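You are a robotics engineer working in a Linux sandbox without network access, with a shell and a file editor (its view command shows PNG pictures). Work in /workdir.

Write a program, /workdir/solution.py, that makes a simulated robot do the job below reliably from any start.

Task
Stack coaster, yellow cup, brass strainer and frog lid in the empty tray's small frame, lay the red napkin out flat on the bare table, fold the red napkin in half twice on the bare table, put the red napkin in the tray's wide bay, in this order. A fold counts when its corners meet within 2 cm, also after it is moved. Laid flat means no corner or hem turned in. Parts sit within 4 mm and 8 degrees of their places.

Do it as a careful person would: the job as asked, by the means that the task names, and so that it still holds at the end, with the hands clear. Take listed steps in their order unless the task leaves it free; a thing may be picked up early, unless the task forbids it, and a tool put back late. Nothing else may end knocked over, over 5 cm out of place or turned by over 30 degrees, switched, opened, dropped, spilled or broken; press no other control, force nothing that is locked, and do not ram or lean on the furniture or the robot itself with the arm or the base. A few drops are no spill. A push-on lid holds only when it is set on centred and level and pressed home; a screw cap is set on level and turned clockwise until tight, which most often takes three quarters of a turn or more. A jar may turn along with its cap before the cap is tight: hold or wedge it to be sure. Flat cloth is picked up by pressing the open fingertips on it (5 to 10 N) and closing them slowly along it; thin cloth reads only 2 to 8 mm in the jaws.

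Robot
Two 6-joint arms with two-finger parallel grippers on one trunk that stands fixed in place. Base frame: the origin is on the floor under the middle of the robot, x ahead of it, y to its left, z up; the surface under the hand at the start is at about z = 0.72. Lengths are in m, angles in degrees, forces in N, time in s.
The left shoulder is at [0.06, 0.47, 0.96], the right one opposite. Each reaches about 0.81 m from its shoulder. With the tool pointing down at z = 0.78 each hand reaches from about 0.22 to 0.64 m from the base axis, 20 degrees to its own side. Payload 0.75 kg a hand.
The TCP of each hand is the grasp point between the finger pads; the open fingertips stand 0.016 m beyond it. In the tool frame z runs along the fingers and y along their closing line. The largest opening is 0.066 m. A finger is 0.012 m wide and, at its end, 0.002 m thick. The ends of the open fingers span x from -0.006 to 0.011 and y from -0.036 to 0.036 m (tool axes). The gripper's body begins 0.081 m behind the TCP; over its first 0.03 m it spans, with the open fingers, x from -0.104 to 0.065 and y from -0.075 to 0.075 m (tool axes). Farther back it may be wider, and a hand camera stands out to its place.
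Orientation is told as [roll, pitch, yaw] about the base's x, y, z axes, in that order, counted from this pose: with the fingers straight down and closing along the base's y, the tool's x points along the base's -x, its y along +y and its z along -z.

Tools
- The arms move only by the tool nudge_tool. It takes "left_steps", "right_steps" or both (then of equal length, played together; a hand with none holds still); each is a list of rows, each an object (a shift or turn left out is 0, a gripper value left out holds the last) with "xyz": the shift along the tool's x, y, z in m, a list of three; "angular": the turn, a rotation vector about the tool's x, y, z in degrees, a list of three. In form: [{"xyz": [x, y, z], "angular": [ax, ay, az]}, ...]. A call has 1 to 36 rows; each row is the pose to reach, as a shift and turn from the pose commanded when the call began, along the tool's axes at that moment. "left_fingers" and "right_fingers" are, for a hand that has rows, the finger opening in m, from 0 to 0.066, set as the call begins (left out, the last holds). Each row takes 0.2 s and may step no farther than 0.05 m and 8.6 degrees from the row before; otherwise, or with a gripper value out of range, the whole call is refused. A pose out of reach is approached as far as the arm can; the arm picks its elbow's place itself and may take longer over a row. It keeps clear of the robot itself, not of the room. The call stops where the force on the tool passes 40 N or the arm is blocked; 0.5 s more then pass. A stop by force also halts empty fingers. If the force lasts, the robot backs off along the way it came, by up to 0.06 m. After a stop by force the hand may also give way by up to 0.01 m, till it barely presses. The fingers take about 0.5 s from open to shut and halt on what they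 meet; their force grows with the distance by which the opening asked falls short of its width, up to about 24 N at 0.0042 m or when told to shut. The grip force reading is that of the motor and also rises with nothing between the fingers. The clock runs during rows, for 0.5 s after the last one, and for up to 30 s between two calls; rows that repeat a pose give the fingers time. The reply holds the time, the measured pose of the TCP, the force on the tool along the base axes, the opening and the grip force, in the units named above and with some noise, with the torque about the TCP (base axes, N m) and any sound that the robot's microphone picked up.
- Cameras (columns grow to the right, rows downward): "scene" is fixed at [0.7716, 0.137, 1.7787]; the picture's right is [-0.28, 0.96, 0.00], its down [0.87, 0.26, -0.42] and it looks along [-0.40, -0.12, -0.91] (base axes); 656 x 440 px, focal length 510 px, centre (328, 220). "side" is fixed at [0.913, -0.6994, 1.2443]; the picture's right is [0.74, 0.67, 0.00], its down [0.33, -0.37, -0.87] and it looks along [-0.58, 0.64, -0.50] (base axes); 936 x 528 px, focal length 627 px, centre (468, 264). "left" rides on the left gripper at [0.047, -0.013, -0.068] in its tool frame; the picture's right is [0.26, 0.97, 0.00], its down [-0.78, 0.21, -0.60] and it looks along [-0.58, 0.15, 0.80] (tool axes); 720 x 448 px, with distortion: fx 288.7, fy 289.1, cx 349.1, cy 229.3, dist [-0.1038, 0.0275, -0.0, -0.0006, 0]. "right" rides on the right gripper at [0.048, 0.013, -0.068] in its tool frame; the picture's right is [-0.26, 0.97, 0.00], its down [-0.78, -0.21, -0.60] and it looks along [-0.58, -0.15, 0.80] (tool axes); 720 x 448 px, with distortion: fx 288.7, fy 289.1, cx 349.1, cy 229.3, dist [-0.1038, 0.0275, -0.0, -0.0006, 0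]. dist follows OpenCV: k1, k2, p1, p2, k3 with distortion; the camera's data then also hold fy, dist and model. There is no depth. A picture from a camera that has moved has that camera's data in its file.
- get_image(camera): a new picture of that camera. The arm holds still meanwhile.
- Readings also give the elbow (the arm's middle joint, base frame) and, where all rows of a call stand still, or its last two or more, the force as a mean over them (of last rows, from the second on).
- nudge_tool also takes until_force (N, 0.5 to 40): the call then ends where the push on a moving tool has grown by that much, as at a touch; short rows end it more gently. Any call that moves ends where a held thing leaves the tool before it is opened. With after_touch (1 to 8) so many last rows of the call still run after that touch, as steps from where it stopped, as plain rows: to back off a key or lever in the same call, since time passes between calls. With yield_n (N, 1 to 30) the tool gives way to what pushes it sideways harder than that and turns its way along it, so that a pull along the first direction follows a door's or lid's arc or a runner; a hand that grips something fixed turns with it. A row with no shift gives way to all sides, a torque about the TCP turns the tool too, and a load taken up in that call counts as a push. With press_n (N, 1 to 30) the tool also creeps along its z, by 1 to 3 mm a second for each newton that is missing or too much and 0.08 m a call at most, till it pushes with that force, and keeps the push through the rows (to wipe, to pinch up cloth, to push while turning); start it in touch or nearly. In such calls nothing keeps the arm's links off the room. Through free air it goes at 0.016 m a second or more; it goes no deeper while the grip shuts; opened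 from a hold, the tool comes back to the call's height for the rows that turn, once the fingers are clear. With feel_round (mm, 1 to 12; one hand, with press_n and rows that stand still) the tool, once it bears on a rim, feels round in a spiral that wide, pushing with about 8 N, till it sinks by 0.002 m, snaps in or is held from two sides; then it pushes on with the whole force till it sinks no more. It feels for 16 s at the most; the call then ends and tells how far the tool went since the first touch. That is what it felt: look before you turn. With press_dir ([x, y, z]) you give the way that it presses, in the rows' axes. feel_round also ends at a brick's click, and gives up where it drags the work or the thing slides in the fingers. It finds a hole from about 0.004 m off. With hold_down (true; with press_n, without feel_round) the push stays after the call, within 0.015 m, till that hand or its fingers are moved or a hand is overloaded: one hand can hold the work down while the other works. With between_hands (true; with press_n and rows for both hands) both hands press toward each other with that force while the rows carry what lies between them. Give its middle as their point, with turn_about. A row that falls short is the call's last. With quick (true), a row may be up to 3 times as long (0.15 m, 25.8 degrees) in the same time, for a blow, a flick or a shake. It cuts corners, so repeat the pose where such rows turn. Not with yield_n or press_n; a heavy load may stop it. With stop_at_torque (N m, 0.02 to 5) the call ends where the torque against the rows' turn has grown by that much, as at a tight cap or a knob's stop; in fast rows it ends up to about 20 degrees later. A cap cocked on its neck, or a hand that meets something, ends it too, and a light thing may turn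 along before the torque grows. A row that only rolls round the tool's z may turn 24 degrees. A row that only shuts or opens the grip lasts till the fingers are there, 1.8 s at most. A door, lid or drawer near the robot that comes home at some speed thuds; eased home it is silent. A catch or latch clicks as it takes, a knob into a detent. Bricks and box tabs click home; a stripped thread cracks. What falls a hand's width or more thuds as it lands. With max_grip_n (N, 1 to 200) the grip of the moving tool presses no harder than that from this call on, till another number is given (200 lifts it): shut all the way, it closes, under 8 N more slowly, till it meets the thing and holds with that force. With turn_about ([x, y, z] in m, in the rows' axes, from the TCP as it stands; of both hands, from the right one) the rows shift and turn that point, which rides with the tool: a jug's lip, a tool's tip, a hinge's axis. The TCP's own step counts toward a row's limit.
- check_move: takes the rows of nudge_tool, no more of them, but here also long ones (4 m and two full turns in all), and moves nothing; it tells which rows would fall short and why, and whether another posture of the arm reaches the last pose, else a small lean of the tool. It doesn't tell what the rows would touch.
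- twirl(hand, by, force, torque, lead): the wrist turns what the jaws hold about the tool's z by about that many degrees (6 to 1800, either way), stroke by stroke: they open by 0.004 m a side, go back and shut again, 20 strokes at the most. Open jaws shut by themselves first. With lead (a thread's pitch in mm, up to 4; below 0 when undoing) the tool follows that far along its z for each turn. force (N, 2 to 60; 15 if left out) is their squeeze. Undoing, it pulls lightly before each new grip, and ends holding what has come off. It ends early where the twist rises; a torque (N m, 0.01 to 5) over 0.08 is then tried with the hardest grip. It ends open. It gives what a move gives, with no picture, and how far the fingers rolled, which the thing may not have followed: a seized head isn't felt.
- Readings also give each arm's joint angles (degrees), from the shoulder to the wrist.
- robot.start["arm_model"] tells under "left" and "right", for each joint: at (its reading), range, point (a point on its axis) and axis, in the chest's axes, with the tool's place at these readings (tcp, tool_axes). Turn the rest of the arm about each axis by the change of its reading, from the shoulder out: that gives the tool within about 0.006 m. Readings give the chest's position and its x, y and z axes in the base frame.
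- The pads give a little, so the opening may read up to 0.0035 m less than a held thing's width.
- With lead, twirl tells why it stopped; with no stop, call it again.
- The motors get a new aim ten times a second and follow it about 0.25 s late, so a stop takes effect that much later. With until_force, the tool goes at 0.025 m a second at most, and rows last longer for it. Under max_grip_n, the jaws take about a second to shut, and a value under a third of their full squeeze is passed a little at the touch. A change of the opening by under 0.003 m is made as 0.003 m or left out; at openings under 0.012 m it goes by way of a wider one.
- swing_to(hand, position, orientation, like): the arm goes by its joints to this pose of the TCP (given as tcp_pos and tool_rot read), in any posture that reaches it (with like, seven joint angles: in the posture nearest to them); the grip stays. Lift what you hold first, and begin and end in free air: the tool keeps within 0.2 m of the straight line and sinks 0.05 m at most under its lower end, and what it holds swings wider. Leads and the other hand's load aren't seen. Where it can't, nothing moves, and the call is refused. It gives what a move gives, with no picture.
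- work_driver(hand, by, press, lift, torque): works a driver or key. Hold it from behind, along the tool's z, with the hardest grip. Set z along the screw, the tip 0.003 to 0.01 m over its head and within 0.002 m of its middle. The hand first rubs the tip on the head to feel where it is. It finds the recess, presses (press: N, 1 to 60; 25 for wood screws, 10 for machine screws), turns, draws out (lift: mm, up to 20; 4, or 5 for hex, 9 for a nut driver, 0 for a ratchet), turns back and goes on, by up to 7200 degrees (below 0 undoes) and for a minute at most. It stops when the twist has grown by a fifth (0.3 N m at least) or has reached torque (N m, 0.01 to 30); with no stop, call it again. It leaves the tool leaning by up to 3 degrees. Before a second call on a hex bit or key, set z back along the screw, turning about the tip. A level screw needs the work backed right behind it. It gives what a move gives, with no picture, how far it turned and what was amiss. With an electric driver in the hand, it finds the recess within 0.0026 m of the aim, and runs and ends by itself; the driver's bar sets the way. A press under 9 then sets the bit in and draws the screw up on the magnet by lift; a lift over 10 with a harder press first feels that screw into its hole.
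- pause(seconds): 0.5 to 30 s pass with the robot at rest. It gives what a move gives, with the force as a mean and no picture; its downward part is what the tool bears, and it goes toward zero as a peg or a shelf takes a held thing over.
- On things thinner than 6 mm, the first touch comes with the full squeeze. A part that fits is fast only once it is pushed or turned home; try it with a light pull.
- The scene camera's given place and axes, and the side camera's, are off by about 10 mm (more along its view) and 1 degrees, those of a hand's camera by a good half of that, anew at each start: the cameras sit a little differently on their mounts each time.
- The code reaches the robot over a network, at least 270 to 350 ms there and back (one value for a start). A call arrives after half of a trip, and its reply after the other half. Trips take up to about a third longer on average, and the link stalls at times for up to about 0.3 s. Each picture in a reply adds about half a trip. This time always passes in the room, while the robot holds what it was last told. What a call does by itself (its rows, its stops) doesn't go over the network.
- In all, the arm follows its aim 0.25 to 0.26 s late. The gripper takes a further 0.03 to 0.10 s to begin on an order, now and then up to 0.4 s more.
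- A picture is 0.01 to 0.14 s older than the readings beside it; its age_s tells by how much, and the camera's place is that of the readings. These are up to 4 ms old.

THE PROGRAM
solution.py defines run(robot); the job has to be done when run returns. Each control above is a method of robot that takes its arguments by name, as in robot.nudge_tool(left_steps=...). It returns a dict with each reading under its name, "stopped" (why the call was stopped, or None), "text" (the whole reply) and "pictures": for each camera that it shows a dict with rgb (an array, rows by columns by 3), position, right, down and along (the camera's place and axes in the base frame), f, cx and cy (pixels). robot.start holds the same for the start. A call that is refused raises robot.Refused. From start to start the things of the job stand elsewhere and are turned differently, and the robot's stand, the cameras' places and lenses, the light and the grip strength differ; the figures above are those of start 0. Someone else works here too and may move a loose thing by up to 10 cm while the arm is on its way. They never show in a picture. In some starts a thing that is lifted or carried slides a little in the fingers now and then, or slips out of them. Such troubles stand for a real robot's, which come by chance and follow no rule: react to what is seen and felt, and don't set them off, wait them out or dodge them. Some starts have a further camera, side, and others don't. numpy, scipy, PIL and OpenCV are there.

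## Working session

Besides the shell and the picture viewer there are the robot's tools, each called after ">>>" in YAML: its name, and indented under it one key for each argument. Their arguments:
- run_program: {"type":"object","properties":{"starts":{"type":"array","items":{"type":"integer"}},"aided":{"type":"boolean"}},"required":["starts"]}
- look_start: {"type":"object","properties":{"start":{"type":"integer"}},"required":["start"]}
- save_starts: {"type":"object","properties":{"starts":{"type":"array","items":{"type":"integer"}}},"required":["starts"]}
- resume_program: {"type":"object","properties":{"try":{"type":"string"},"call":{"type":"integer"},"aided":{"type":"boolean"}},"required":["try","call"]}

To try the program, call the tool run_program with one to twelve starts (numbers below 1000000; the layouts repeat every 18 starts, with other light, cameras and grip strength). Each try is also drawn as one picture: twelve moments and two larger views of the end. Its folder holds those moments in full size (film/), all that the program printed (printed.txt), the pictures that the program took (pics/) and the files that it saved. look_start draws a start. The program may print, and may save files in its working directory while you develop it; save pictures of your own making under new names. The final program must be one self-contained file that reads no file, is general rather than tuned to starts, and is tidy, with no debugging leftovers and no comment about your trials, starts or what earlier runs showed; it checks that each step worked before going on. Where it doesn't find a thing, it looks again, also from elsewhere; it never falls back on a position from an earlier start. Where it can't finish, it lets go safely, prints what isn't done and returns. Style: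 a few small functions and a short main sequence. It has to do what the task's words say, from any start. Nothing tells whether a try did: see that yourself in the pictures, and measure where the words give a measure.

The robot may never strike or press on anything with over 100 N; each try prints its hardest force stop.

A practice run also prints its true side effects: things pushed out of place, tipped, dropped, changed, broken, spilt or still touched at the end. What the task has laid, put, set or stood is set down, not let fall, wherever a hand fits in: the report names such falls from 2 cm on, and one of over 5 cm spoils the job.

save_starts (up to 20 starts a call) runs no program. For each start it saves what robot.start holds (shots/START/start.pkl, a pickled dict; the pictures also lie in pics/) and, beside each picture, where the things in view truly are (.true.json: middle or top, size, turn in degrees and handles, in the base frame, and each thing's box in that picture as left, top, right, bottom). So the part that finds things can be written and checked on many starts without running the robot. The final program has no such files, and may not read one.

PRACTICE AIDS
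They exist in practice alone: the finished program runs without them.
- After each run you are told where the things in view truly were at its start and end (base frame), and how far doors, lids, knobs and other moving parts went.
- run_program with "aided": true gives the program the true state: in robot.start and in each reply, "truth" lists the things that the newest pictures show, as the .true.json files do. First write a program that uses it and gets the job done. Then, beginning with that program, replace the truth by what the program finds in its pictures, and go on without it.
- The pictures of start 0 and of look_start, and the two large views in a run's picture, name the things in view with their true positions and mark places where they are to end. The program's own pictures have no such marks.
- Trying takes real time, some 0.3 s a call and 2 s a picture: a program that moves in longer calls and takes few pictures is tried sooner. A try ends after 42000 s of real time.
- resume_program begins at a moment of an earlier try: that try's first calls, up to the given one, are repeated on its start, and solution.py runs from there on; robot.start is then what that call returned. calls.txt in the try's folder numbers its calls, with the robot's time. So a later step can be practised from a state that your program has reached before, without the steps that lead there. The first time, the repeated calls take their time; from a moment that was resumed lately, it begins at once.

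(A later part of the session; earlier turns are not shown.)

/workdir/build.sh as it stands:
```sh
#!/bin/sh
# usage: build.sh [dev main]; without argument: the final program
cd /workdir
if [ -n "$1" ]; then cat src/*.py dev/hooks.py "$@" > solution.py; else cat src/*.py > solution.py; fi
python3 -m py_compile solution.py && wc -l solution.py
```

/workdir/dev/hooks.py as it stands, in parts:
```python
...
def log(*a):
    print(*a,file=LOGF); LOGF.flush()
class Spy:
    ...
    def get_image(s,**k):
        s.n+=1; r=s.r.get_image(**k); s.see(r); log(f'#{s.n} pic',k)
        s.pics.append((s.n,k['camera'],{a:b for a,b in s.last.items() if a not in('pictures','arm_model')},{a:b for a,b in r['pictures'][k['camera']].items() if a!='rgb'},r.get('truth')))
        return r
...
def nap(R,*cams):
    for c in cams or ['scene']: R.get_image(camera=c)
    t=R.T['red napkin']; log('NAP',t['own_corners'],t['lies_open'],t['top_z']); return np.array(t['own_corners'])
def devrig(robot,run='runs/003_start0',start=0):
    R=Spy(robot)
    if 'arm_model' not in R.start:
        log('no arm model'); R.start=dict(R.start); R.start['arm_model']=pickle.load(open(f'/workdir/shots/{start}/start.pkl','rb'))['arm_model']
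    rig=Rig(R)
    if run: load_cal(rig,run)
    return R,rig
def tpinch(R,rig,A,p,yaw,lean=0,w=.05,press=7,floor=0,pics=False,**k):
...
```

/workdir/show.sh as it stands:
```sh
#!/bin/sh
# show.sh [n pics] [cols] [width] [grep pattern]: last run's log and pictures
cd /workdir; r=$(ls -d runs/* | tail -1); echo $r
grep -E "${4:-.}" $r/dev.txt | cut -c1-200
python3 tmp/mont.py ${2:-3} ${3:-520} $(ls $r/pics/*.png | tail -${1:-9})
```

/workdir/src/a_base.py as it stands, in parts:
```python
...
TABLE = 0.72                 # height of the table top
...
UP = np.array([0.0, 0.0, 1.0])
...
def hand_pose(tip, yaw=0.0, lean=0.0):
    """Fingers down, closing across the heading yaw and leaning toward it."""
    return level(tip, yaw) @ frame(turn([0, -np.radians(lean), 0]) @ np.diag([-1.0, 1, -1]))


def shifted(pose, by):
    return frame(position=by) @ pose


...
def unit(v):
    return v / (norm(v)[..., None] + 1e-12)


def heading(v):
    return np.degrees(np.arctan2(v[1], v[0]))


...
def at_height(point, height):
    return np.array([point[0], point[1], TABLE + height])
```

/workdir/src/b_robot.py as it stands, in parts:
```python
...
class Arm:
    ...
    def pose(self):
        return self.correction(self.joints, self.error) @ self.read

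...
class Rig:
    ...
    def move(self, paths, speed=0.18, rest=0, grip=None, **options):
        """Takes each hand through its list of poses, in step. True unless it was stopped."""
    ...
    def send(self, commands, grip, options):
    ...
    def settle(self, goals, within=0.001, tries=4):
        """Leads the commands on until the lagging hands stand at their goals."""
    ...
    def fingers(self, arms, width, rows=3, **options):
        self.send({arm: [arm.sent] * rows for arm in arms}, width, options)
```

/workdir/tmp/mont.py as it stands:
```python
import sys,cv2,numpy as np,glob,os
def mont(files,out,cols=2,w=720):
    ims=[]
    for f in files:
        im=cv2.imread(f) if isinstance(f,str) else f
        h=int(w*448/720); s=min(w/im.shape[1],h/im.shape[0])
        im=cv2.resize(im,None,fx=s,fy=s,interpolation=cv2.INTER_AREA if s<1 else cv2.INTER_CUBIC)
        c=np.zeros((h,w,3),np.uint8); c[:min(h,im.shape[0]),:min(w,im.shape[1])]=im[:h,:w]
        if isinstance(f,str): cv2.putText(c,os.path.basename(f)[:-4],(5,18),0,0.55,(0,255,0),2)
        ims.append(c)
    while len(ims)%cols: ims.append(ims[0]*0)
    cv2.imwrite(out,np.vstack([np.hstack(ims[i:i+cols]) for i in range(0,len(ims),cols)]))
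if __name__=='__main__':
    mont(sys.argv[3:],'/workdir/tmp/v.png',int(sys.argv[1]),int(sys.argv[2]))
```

View /workdir/tmp/v.png

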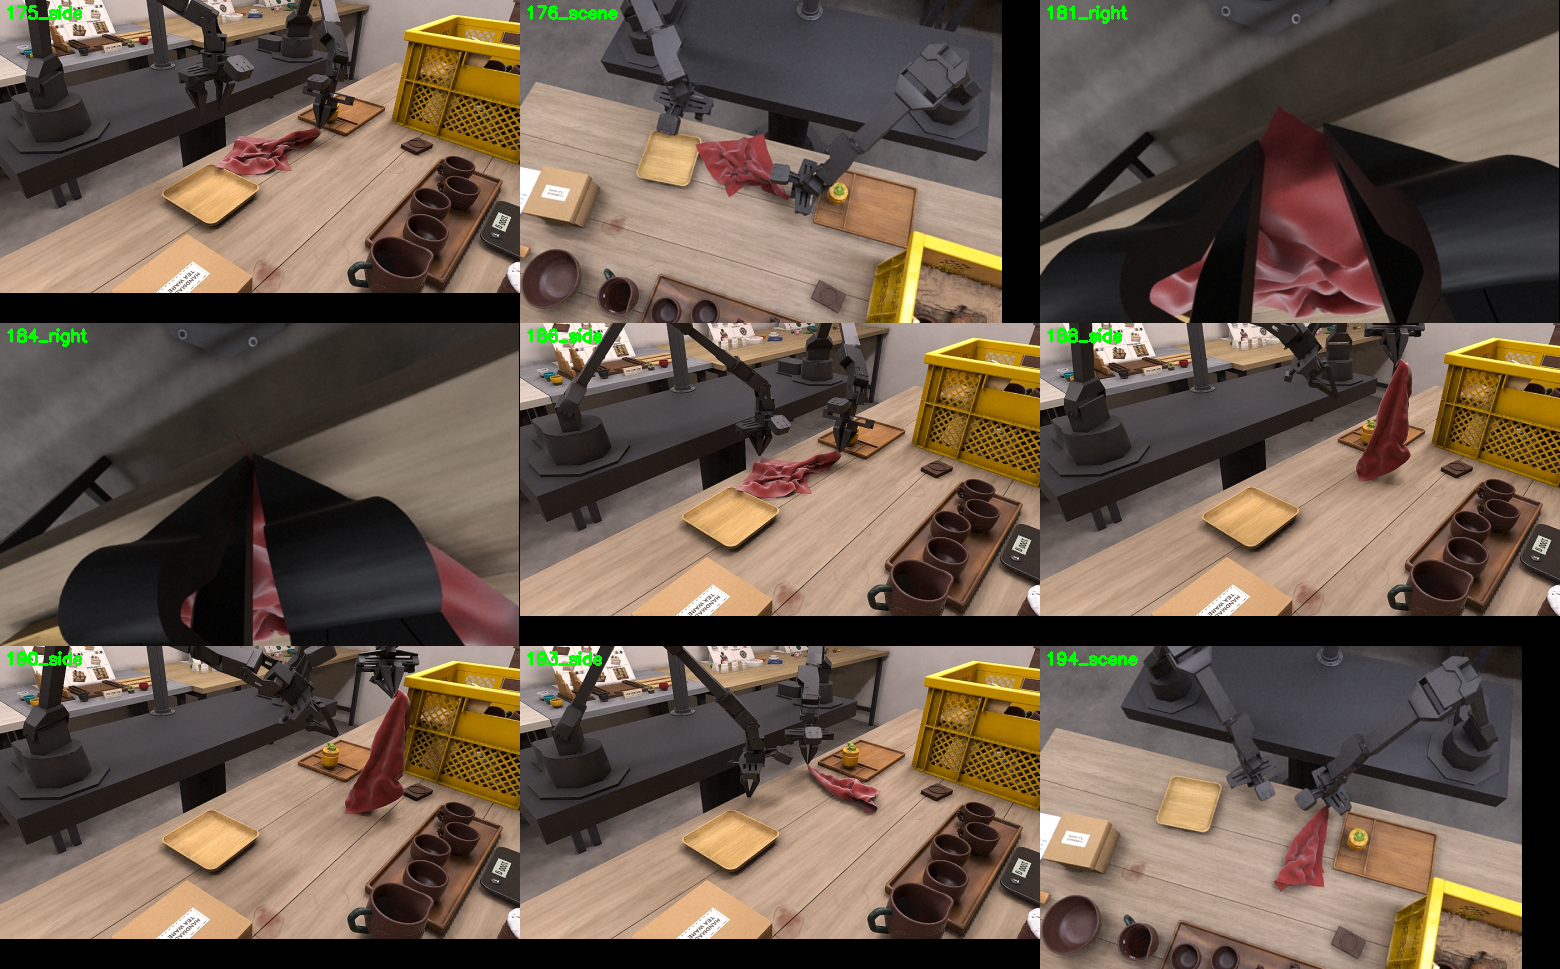

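```bash
cd /workdir && cat >> dev/hooks.py <<'E'
def both(rig,x,z,half,lean,yc=0.0,yaw=45): return {rig.left:hand_pose([x,yc+half,TABLE+z],-yaw,lean),rig.right:hand_pose([x,yc-half,TABLE+z],yaw,lean)}
def go(rig,*ps,**k): rig.move({a:[p[a] for p in ps] for a in ps[0]},**k)
def diag(c,i):
    d=unit(unit((c[i-1]-c[i])*[1,1,0])+unit((c[(i+1)%4]-c[i])*[1,1,0])); return d
E
cat > dev/x2.py <<'E'
def run(robot):
    R,rig=devrig(robot); L,A=rig.arms
    rig.move({A:[hand_pose([.39,-.16,.775],-60,0),hand_pose([.44,-.02,.76],-85,0),hand_pose([.44,.0,.725],-85,0)]},speed=.08)
    rig.fingers([A],.05)
    rig.move({A:[hand_pose([.42,-.02,.82],-85,0),hand_pose([.25,-.25,.90],0,0)]},speed=.18); c=nap(R,'scene')
    d=diag(c,0); p=c[0]+d*.022
    g=tpinch(R,rig,L,p,heading(d),10,.03,7,0,pics=True)
    if L.width<.001: return
    rig.move({L:[shifted(g,UP*.04),hand_pose([.45,.13,.755],-80,10)]},speed=.08); c=nap(R,'side','scene')
    if c[1,0]<.27: return
    d=diag(c,1); p=c[1]+d*.022
    h=tpinch(R,rig,A,p,heading(d),0,.03,7,0,pics=True)
    if A.width<.001: return
    rig.move({A:[shifted(h,UP*.04)]},speed=.08)
    go(rig,both(rig,.38,.15,.115,15),both(rig,.50,.31,.125,45),speed=.12); nap(R,'side')
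    go(rig,both(rig,.60,.29,.125,55),speed=.12); nap(R,'side')
    go(rig,both(rig,.56,.22,.125,45),both(rig,.33,.03,.125,0),both(rig,.29,.02,.125,0),speed=.1); nap(R,'side','scene')
E
./build.sh dev/x2.py
```

```text
293 solution.py
```

>>> resume_program:
  try: "runs/008_start0"
  call: 122
  aided: true

```text
start 0: the program ran to its end; ended at 237 s after 29 calls; force stops 0; side effects: cup lotus was pushed out of place; dish frog was pushed out of place; cup carved was pushed out of place; guest napkin is still touched; picture: runs/011_start0/film.png
truly, at the start (base frame, m): wooden coaster middle [0.597, 0.286, 0.728], turned 164.0 degrees; yellow guest cup middle [0.587, 0.156, 0.745], turned 103.0 degrees; brass strainer middle [0.428, 0.124, 0.736], turned 94.0 degrees; frog lid middle [0.366, 0.035, 0.737], turned -45.0 degrees; red napkin middle [0.399, -0.296, 0.738], its own corners [[0.318, -0.228, 0.749], [0.323, -0.365, 0.748], [0.481, -0.365, 0.725], [0.466, -0.215, 0.73]], 31% lying open; bare table top [0.493, 0.04, 0.72], turned -90.0 degrees; tray's wide bay top [0.385, 0.364, 0.726], turned -90.0 degrees; guest tray middle [0.385, 0.32, 0.728], turned -90.0 degrees; bamboo dish middle [0.401, -0.297, 0.731], turned -86.0 degrees; spare wooden slat middle [0.692, 0.385, 0.886], turned -90.0 degrees; white-rimmed tasting cup middle [0.795, 0.153, 0.754], turned -160.0 degrees
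truly, at the end (base frame, m): wooden coaster middle [0.665, 0.268, 0.728], turned 167.0 degrees; yellow guest cup middle [0.387, 0.229, 0.751], turned 134.0 degrees; brass strainer middle [0.387, 0.229, 0.77], turned 136.0 degrees; frog lid middle [0.387, 0.228, 0.797], turned 10.0 degrees; red napkin middle [0.398, 0.002, 0.724], its own corners [[0.273, 0.14, 0.739], [0.278, -0.134, 0.737], [0.541, -0.127, 0.721], [0.514, 0.146, 0.728]], 92% lying open; bare table top [0.493, 0.04, 0.72], turned -90.0 degrees; tray's wide bay top [0.385, 0.364, 0.726], turned -90.0 degrees; bamboo dish middle [0.402, -0.296, 0.731], turned -86.0 degrees; guest tray middle [0.385, 0.32, 0.728], turned -90.0 degrees
```

```bash
cd /workdir; ./show.sh 12 3 520 'NAP|down|shut|pressed'
```

```text
runs/011_start0
NAP [[0.462, 0.03, 0.753], [0.313, -0.175, 0.721], [0.435, -0.298, 0.725], [0.409, -0.197, 0.721]] 0.47 0.76
down [ 0.0216 -0.4819  5.2064]
pressed [ 1.8097 -3.0418  0.6783]
shut [ 2.1231 -5.8217  0.7598]
NAP [[0.444, 0.16, 0.75], [0.315, -0.08, 0.721], [0.429, -0.21, 0.721], [0.409, -0.092, 0.721]] 0.52 0.76
down [ 1.3675 -0.4916 14.2331]
pressed [3.5398 1.8012 5.9744]
shut [2.3228 3.4102 6.0095]
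NAP [[0.48, 0.139, 1.001], [0.486, -0.134, 0.999], [0.495, -0.118, 0.761], [0.524, 0.143, 0.8]] 0.12 1.023
NAP [[0.581, 0.137, 0.991], [0.585, -0.136, 0.987], [0.597, -0.113, 0.754], [0.619, 0.146, 0.799]] 0.09 1.02
NAP [[0.273, 0.14, 0.739], [0.278, -0.134, 0.737], [0.541, -0.127, 0.721], [0.514, 0.146, 0.728]] 0.92 0.742
```

View /workdir/tmp/v.png

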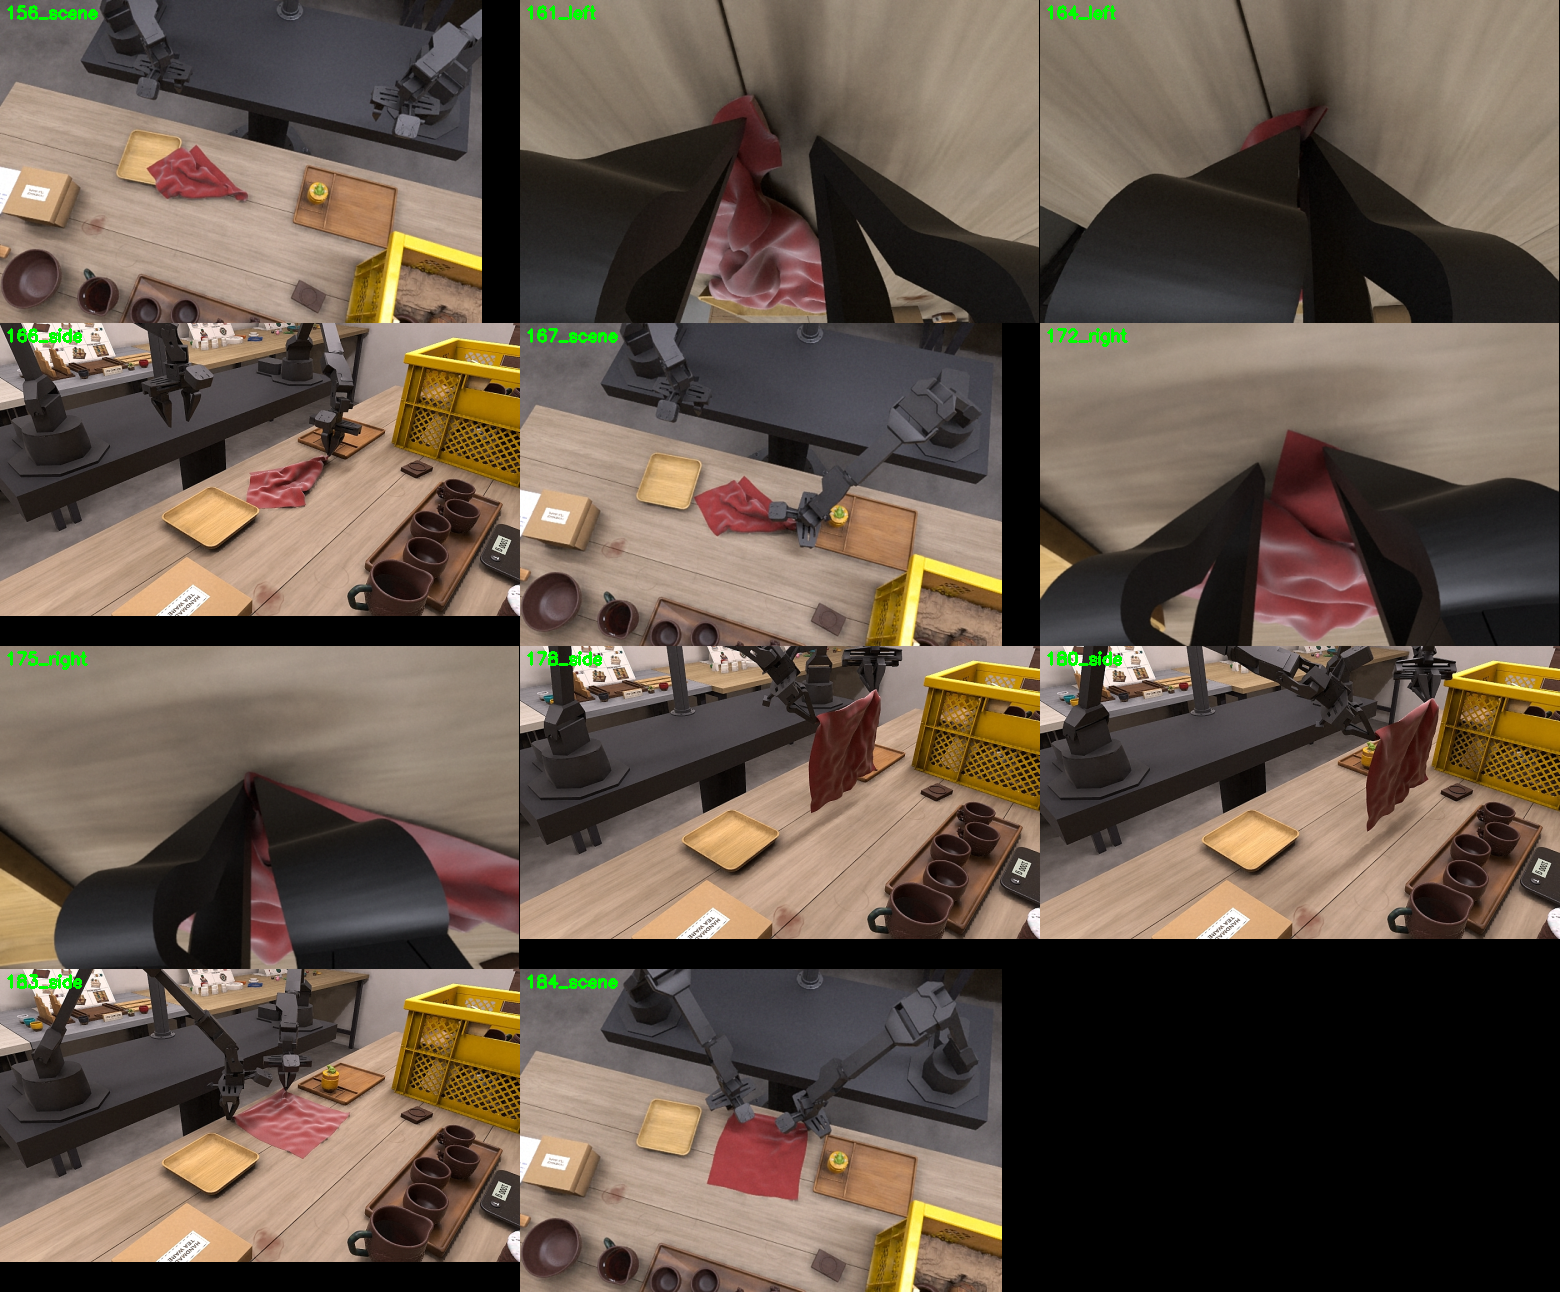

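```bash
cd /workdir && tail -4 runs/011_start0/calls.txt; cat >> dev/hooks.py <<'E'
def pinch2(R,rig,G,w=.03,press=7,pics=False):
    go(rig,{a:shifted(g,UP*.07) for a,g in G.items()},{a:shifted(g,UP*.03) for a,g in G.items()},grip=w); rig.settle({a:shifted(g,UP*.03) for a,g in G.items()},.002,1)
    go(rig,{a:shifted(g,UP*-.001) for a,g in G.items()},speed=.05)
    for a,g in G.items():
        log('down',a.side,(a.tip-g[:3,3])*1000); d=(-a.pose[2,:3]).tolist()
        rig.send({a:[a.sent]*4},None,dict(press_n=press,press_dir=d))
        if pics: R.get_image(camera=a.side)
        rig.send({a:[a.sent]*5},0,dict(press_n=press,press_dir=d)); log('shut',(a.tip-g[:3,3])*1000,a.width)
        if pics: R.get_image(camera=a.side)
    return all(a.width>.001 for a in G)
E
cat > dev/x2.py <<'E'
def run(robot):
    R,rig=devrig(robot); L,A=rig.arms
    go(rig,both(rig,.29,.003,.127,0),speed=.05); log('down',L.tip,A.tip)
    rig.fingers([L,A],.04); nap(R,'left','right')
    go(rig,both(rig,.29,.05,.127,0),both(rig,.27,.16,.15,10)); c=nap(R,'left','right','scene','side')
E
./build.sh dev/x2.py
```

```text
148 230.3 s get_image
149 236.0 s nudge_tool
150 236.3 s get_image
151 236.8 s get_image
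291 solution.py
```

>>> resume_program:
  try: "runs/011_start0"
  call: 149
  aided: true

```text
start 0: the program ran to its end; ended at 244 s after 9 calls; force stops 0; side effects: cup lotus was pushed out of place; dish frog was pushed out of place; cup carved was pushed out of place; picture: runs/012_start0/film.png
truly, at the start (base frame, m): wooden coaster middle [0.597, 0.286, 0.728], turned 164.0 degrees; yellow guest cup middle [0.587, 0.156, 0.745], turned 103.0 degrees; brass strainer middle [0.428, 0.124, 0.736], turned 94.0 degrees; frog lid middle [0.366, 0.035, 0.737], turned -45.0 degrees; red napkin middle [0.399, -0.296, 0.738], its own corners [[0.318, -0.228, 0.749], [0.323, -0.365, 0.748], [0.481, -0.365, 0.725], [0.466, -0.215, 0.73]], 31% lying open; bare table top [0.493, 0.04, 0.72], turned -90.0 degrees; tray's wide bay top [0.385, 0.364, 0.726], turned -90.0 degrees; guest tray middle [0.385, 0.32, 0.728], turned -90.0 degrees; bamboo dish middle [0.401, -0.297, 0.731], turned -86.0 degrees; spare wooden slat middle [0.692, 0.385, 0.886], turned -90.0 degrees; white-rimmed tasting cup middle [0.795, 0.153, 0.754], turned -160.0 degrees
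truly, at the end (base frame, m): wooden coaster middle [0.665, 0.268, 0.728], turned 167.0 degrees; yellow guest cup middle [0.387, 0.229, 0.751], turned 134.0 degrees; brass strainer middle [0.387, 0.229, 0.77], turned 136.0 degrees; frog lid middle [0.387, 0.228, 0.797], turned 10.0 degrees; red napkin middle [0.399, -0.001, 0.723], its own corners [[0.258, 0.123, 0.721], [0.283, -0.137, 0.732], [0.543, -0.127, 0.721], [0.514, 0.145, 0.728]], 94% lying open; bare table top [0.493, 0.04, 0.72], turned -90.0 degrees; tray's wide bay top [0.385, 0.364, 0.726], turned -90.0 degrees; bamboo dish middle [0.402, -0.296, 0.731], turned -86.0 degrees; guest tray middle [0.385, 0.32, 0.728], turned -90.0 degrees
```

```bash
cd /workdir; ./show.sh 12 2 720 'NAP|down|shut|pressed'
```

```text
runs/012_start0
down [0.2892 0.1261 0.7272] [ 0.2893 -0.1236  0.7289]
NAP [[0.258, 0.123, 0.721], [0.283, -0.137, 0.732], [0.543, -0.127, 0.721], [0.514, 0.145, 0.728]] 0.94 0.735
NAP [[0.258, 0.123, 0.721], [0.283, -0.137, 0.732], [0.543, -0.127, 0.721], [0.514, 0.145, 0.728]] 0.94 0.735
```

View /workdir/tmp/v.png

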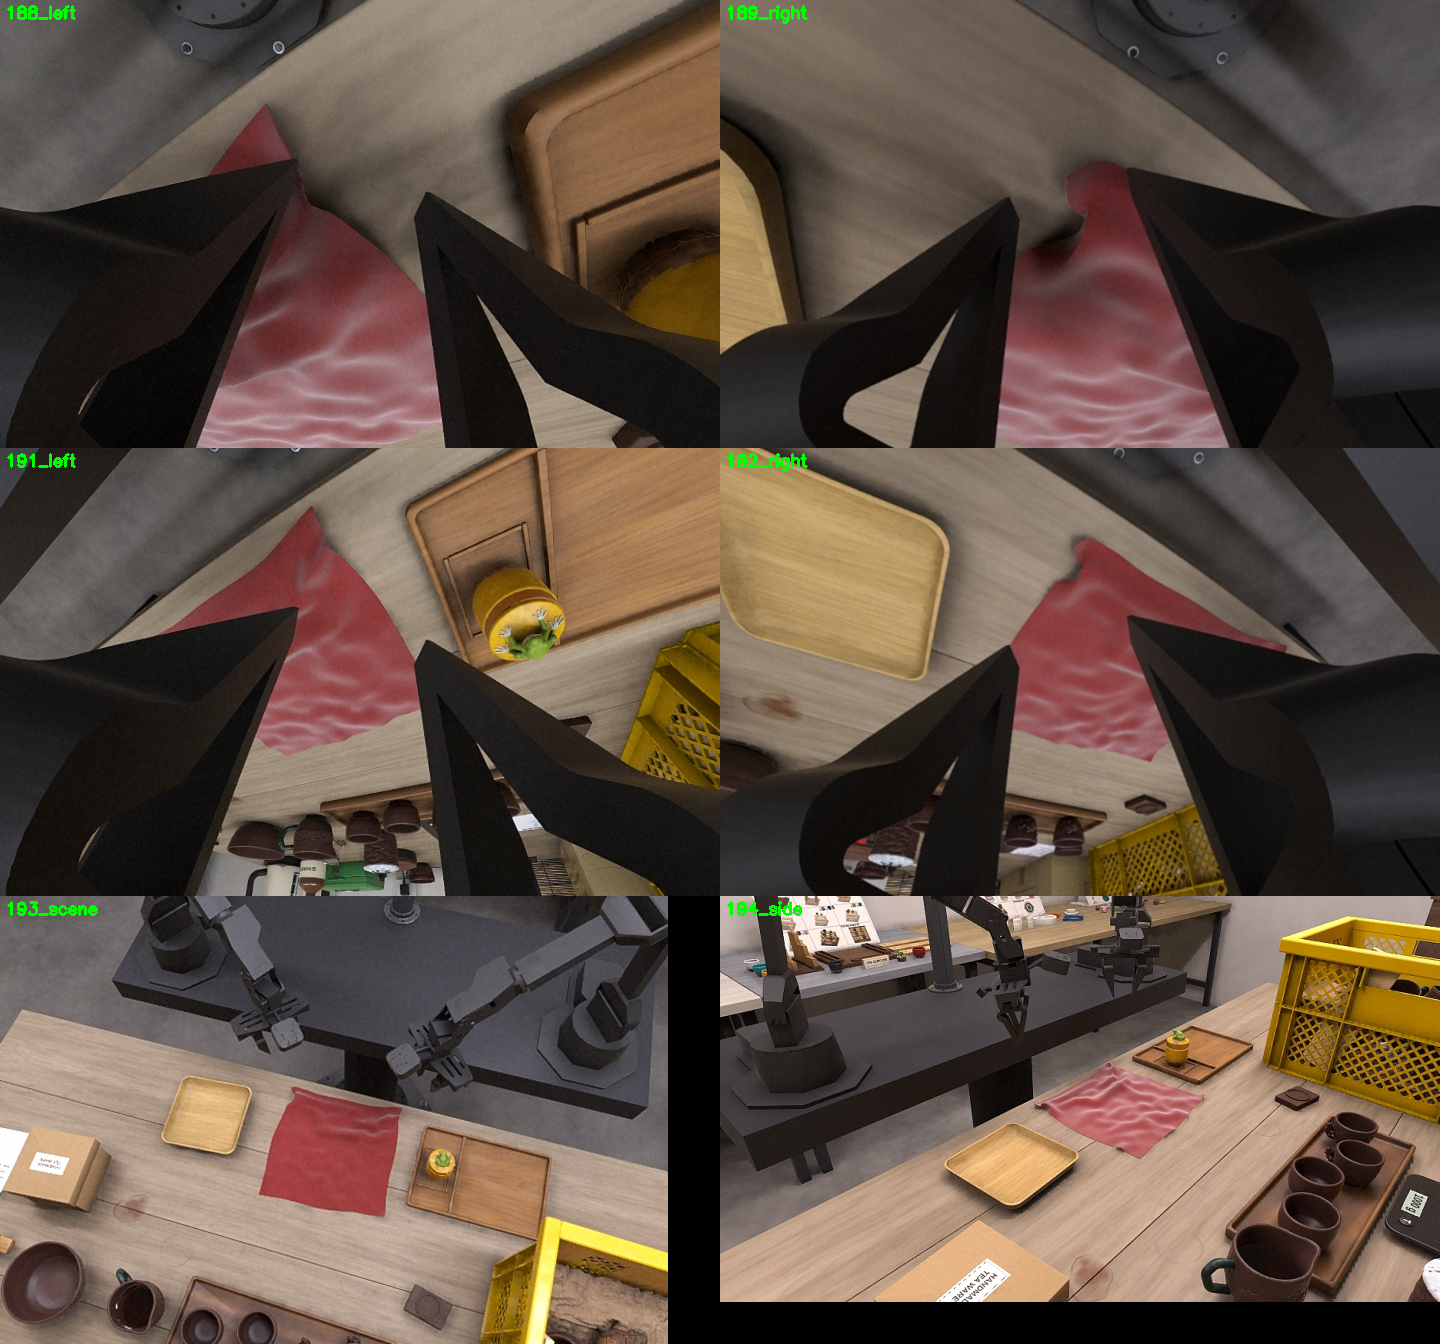

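```bash
cd /workdir && python3 - <<'E'
from PIL import Image
r='runs/012_start0/pics/'
a=[Image.open(r+'193_scene.png').crop((240,170,420,330)).resize((810,720),Image.LANCZOS),Image.open(r+'194_side.png').crop((390,200,650,350)).resize((1040,600),Image.LANCZOS),
Image.open(r+'192_right.png').crop((300,60,460,180)).resize((640,480),Image.LANCZOS),Image.open(r+'189_right.png').crop((290,130,460,280)).resize((544,480),Image.LANCZOS),Image.open(r+'191_left.png').crop((230,40,390,160)).resize((640,480),Image.LANCZOS)]
m=Image.new('RGB',(1850,1200)); m.paste(a[0],(0,0)); m.paste(a[1],(810,0)); m.paste(a[2],(0,720)); m.paste(a[3],(640,720)); m.paste(a[4],(1190,720)); m.resize((1480,960)).save('tmp/v.png')
E
```

```text
(no output)
```

View /workdir/tmp/v.png

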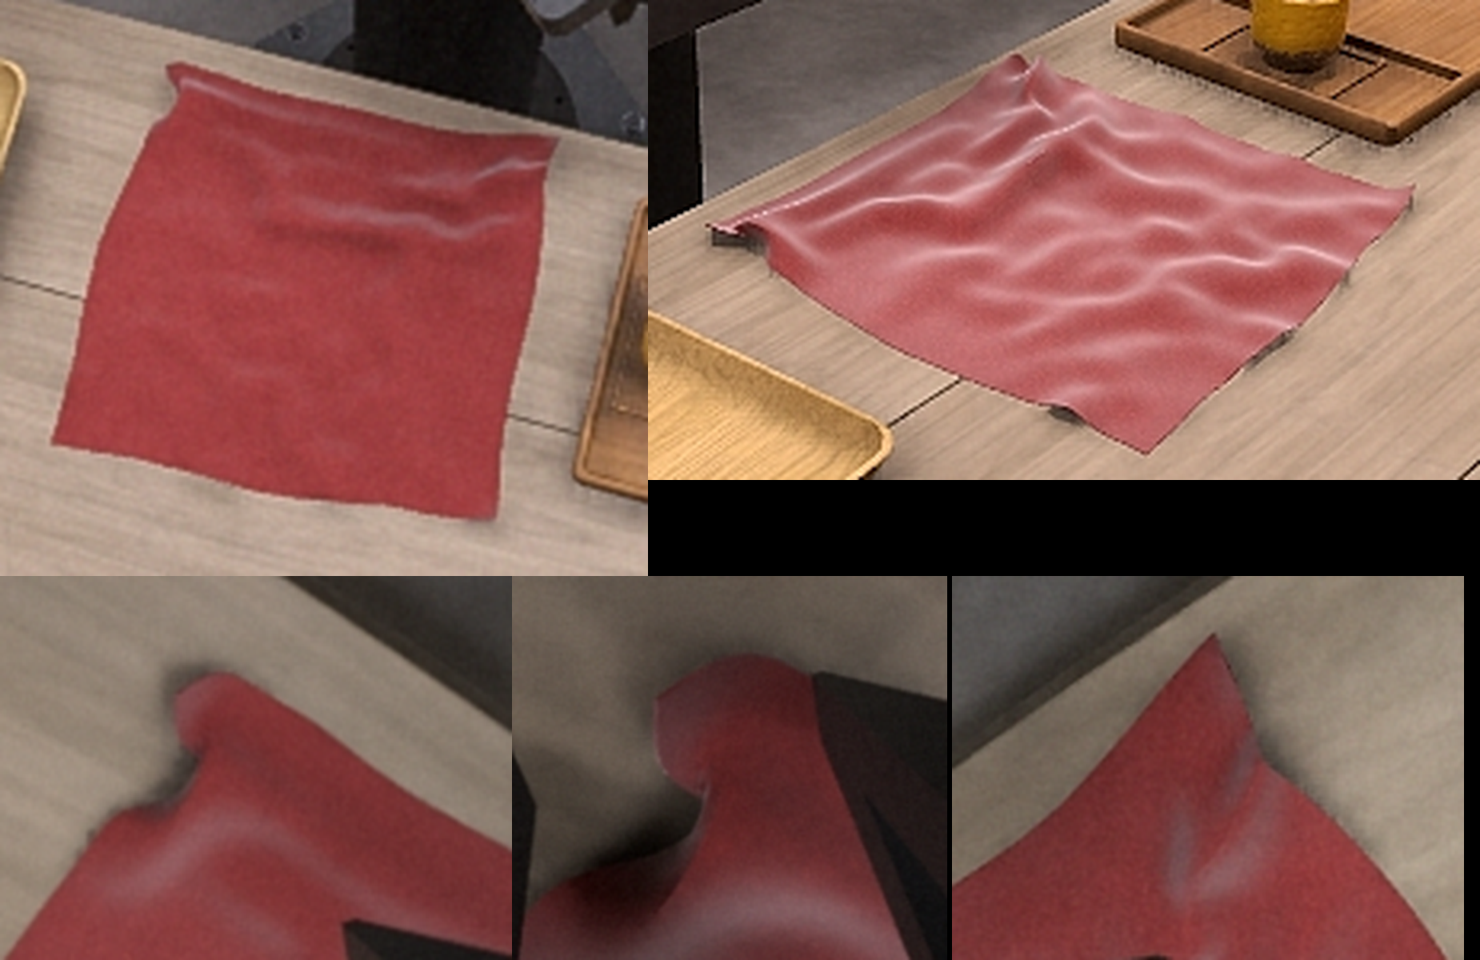

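```bash
cd /workdir && tail -7 runs/012_start0/calls.txt
cat > dev/x2.py <<'E'
def run(robot):
    R,rig=devrig(robot); L,A=rig.arms
    c=nap(R); dl,dr=diag(c,3),diag(c,2)
    G={L:hand_pose(at_height(c[3]+dl*.017,0),-45,20),A:hand_pose(at_height(c[2]+dr*.017,.005),45,20)}
    if not pinch2(R,rig,G,.034,7,True): return
    E={L:c[0]+diag(c,0)*.017,A:c[1]+diag(c,1)*.017}
    path=[]
    for s in np.linspace(0,1,9)[1:]:
        u=(1-np.cos(np.pi*s))/2
        path.append({a:hand_pose(at_height(G[a][:3,3]*(1-u)+E[a]*u,.10*np.sin(np.pi*s)+.008*s),-45 if a is L else 45,20*(1-u)) for a in G})
    go(rig,*path[:4],speed=.08); nap(R,'side')
    go(rig,*path[4:7],speed=.08); nap(R,'side','left','right')
    go(rig,*path[7:],speed=.05); nap(R,'side')
    rig.fingers([L,A],.04); nap(R,'left','right')
    go(rig,{a:shifted(path[-1][a],UP*.05) for a in G},both(rig,.27,.16,.15,10)); c=nap(R,'scene','side')
E
./build.sh dev/x2.py
```

```text
152 239.1 s get_image
153 239.7 s get_image
154 242.0 s nudge_tool
155 242.3 s get_image
156 242.9 s get_image
157 243.4 s get_image
158 243.9 s get_image
301 solution.py
```

>>> resume_program:
  try: "runs/012_start0"
  call: 154
  aided: true

```text
start 0: the program ran to its end; ended at 258 s after 12 calls; force stops 0; side effects: cup lotus was pushed out of place; dish frog was pushed out of place; cup carved was pushed out of place; guest napkin is still touched; picture: runs/013_start0/film.png
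truly, at the start (base frame, m): wooden coaster middle [0.597, 0.286, 0.728], turned 164.0 degrees; yellow guest cup middle [0.587, 0.156, 0.745], turned 103.0 degrees; brass strainer middle [0.428, 0.124, 0.736], turned 94.0 degrees; frog lid middle [0.366, 0.035, 0.737], turned -45.0 degrees; red napkin middle [0.399, -0.296, 0.738], its own corners [[0.318, -0.228, 0.749], [0.323, -0.365, 0.748], [0.481, -0.365, 0.725], [0.466, -0.215, 0.73]], 31% lying open; bare table top [0.493, 0.04, 0.72], turned -90.0 degrees; tray's wide bay top [0.385, 0.364, 0.726], turned -90.0 degrees; guest tray middle [0.385, 0.32, 0.728], turned -90.0 degrees; bamboo dish middle [0.401, -0.297, 0.731], turned -86.0 degrees; spare wooden slat middle [0.692, 0.385, 0.886], turned -90.0 degrees; white-rimmed tasting cup middle [0.795, 0.153, 0.754], turned -160.0 degrees
truly, at the end (base frame, m): wooden coaster middle [0.665, 0.268, 0.728], turned 167.0 degrees; yellow guest cup middle [0.387, 0.229, 0.751], turned 134.0 degrees; brass strainer middle [0.387, 0.229, 0.77], turned 136.0 degrees; frog lid middle [0.387, 0.228, 0.797], turned 10.0 degrees; red napkin middle [0.415, -0.003, 0.722], its own corners [[0.266, 0.118, 0.723], [0.298, -0.146, 0.733], [0.536, -0.119, 0.721], [0.508, 0.122, 0.725]], 93% lying open; bare table top [0.493, 0.04, 0.72], turned -90.0 degrees; tray's wide bay top [0.385, 0.364, 0.726], turned -90.0 degrees; bamboo dish middle [0.402, -0.296, 0.731], turned -86.0 degrees; guest tray middle [0.385, 0.32, 0.728], turned -90.0 degrees; moss-glazed tasting cup middle [0.799, -0.031, 0.754], turned 150.0 degrees; white-rimmed tasting cup middle [0.795, 0.153, 0.754], turned -160.0 degrees; black tasting cup middle [0.824, -0.13, 0.756], turned 125.0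 degrees; wooden tea tray middle [0.815, 0.015, 0.73], turned -91.0 degrees; tea serving jug middle [0.813, -0.269, 0.764], turned -130.0 degrees; pitted tasting cup middle [0.827, 0.057, 0.756], turned 175.0 degrees; spare wooden slat middle [0.688, 0.399, 0.885], turned -92.0 degrees
```

```bash
cd /workdir; ./show.sh 13 4 460 'NAP|down|shut|pressed'
```

```text
runs/013_start0
NAP [[0.258, 0.123, 0.721], [0.283, -0.137, 0.732], [0.543, -0.127, 0.721], [0.514, 0.145, 0.728]] 0.94 0.735
down left [ 0.8857 -2.7634  9.8133]
shut [ 0.3964 -9.4831  1.6416] 0.0022
down right [-0.8858  0.5367  6.4881]
shut [-0.4536  8.5081  5.6027] 0.0
```

View /workdir/tmp/v.png

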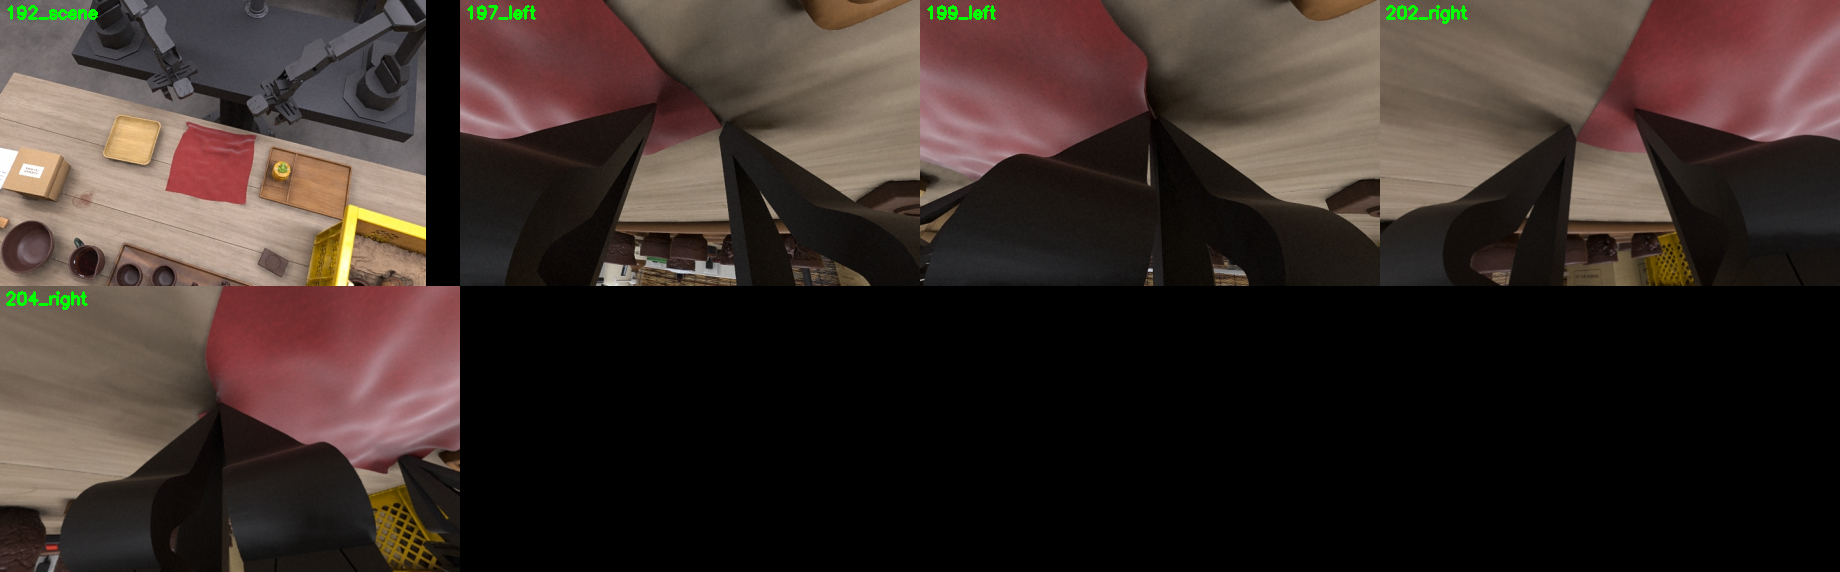

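```bash
cd /workdir
cat > dev/x2.py <<'E'
def run(robot):
    R,rig=devrig(robot); L,A=rig.arms
    c=nap(R); dl,dr=diag(c,0),diag(c,1)
    G={L:hand_pose(at_height(c[0]+dl*.026,0),heading(dl),0),A:hand_pose(at_height(c[1]+dr*.022,.005),heading(dr),0)}
    if not pinch2(R,rig,G,.028,8,True): return
    c=nap(R)
    E={L:c[3]+diag(c,3)*.02,A:c[2]+diag(c,2)*.02}
    path=[]
    for s in np.linspace(0,1,9)[1:]:
        u=(1-np.cos(np.pi*s))/2
        path.append({a:hand_pose(at_height(G[a][:3,3]*(1-u)+E[a]*u,.10*np.sin(np.pi*s)+.010*s),(-45 if a is L else 45)*(1-.5*u),40*u) for a in G})
    go(rig,*path[:4],speed=.08); nap(R,'side')
    go(rig,*path[4:7],speed=.08); nap(R,'side','left','right')
    go(rig,*path[7:],speed=.05); nap(R,'side'); log('down',L.tip-E[L],A.tip-E[A])
    rig.fingers([L,A],.04); nap(R,'left','right')
    go(rig,{a:shifted(path[-1][a],UP*.05) for a in G},both(rig,.27,.16,.15,10)); c=nap(R,'scene','side')
E
./build.sh dev/x2.py
```

```text
302 solution.py
```

>>> resume_program:
  try: "runs/012_start0"
  call: 154
  aided: true

```text
start 0: the program ran to its end; ended at 277 s after 27 calls; force stops 0; side effects: cup lotus was pushed out of place; dish frog was pushed out of place; cup carved was pushed out of place; picture: runs/014_start0/film.png
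truly, at the start (base frame, m): wooden coaster middle [0.597, 0.286, 0.728], turned 164.0 degrees; yellow guest cup middle [0.587, 0.156, 0.745], turned 103.0 degrees; brass strainer middle [0.428, 0.124, 0.736], turned 94.0 degrees; frog lid middle [0.366, 0.035, 0.737], turned -45.0 degrees; red napkin middle [0.399, -0.296, 0.738], its own corners [[0.318, -0.228, 0.749], [0.323, -0.365, 0.748], [0.481, -0.365, 0.725], [0.466, -0.215, 0.73]], 31% lying open; bare table top [0.493, 0.04, 0.72], turned -90.0 degrees; tray's wide bay top [0.385, 0.364, 0.726], turned -90.0 degrees; guest tray middle [0.385, 0.32, 0.728], turned -90.0 degrees; bamboo dish middle [0.401, -0.297, 0.731], turned -86.0 degrees; spare wooden slat middle [0.692, 0.385, 0.886], turned -90.0 degrees; white-rimmed tasting cup middle [0.795, 0.153, 0.754], turned -160.0 degrees
truly, at the end (base frame, m): wooden coaster middle [0.665, 0.268, 0.728], turned 167.0 degrees; yellow guest cup middle [0.387, 0.229, 0.751], turned 134.0 degrees; brass strainer middle [0.387, 0.229, 0.77], turned 136.0 degrees; frog lid middle [0.387, 0.228, 0.797], turned 10.0 degrees; red napkin middle [0.49, 0.009, 0.724], its own corners [[0.469, 0.148, 0.732], [0.505, -0.114, 0.74], [0.545, -0.126, 0.721], [0.508, 0.152, 0.723]], 41% lying open; bare table top [0.493, 0.04, 0.72], turned -90.0 degrees; tray's wide bay top [0.385, 0.364, 0.726], turned -90.0 degrees; bamboo dish middle [0.402, -0.296, 0.731], turned -86.0 degrees; guest tray middle [0.385, 0.32, 0.728], turned -90.0 degrees
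```

```bash
cd /workdir; ./show.sh 15 4 460 'NAP|down|shut|pressed'
```

```text
runs/014_start0
NAP [[0.258, 0.123, 0.721], [0.283, -0.137, 0.732], [0.543, -0.127, 0.721], [0.514, 0.145, 0.728]] 0.94 0.735
down left [ 1.6017 -2.8742  8.494 ]
shut [ 0.6318 -5.2621  0.1821] 0.0022
down right [-0.1518  0.7002  7.3296]
shut [-2.5084  5.1629  0.3085] 0.0019
NAP [[0.248, 0.124, 0.72], [0.284, -0.128, 0.735], [0.537, -0.128, 0.721], [0.506, 0.146, 0.728]] 0.88 0.739
NAP [[0.351, 0.131, 0.793], [0.383, -0.126, 0.816], [0.536, -0.128, 0.721], [0.507, 0.146, 0.728]] 0.54 0.824
NAP [[0.454, 0.132, 0.734], [0.481, -0.114, 0.758], [0.537, -0.127, 0.721], [0.507, 0.146, 0.728]] 0.38 0.783
NAP [[0.458, 0.136, 0.728], [0.494, -0.111, 0.733], [0.544, -0.123, 0.721], [0.508, 0.151, 0.73]] 0.38 0.757
down [-0.0104 -0.0108  0.0008] [-0.0083  0.0133  0.0142]
NAP [[0.47, 0.146, 0.734], [0.501, -0.106, 0.737], [0.548, -0.122, 0.721], [0.509, 0.153, 0.726]] 0.41 0.739
NAP [[0.469, 0.148, 0.732], [0.505, -0.114, 0.74], [0.545, -0.126, 0.721], [0.508, 0.152, 0.723]] 0.41 0.74
```

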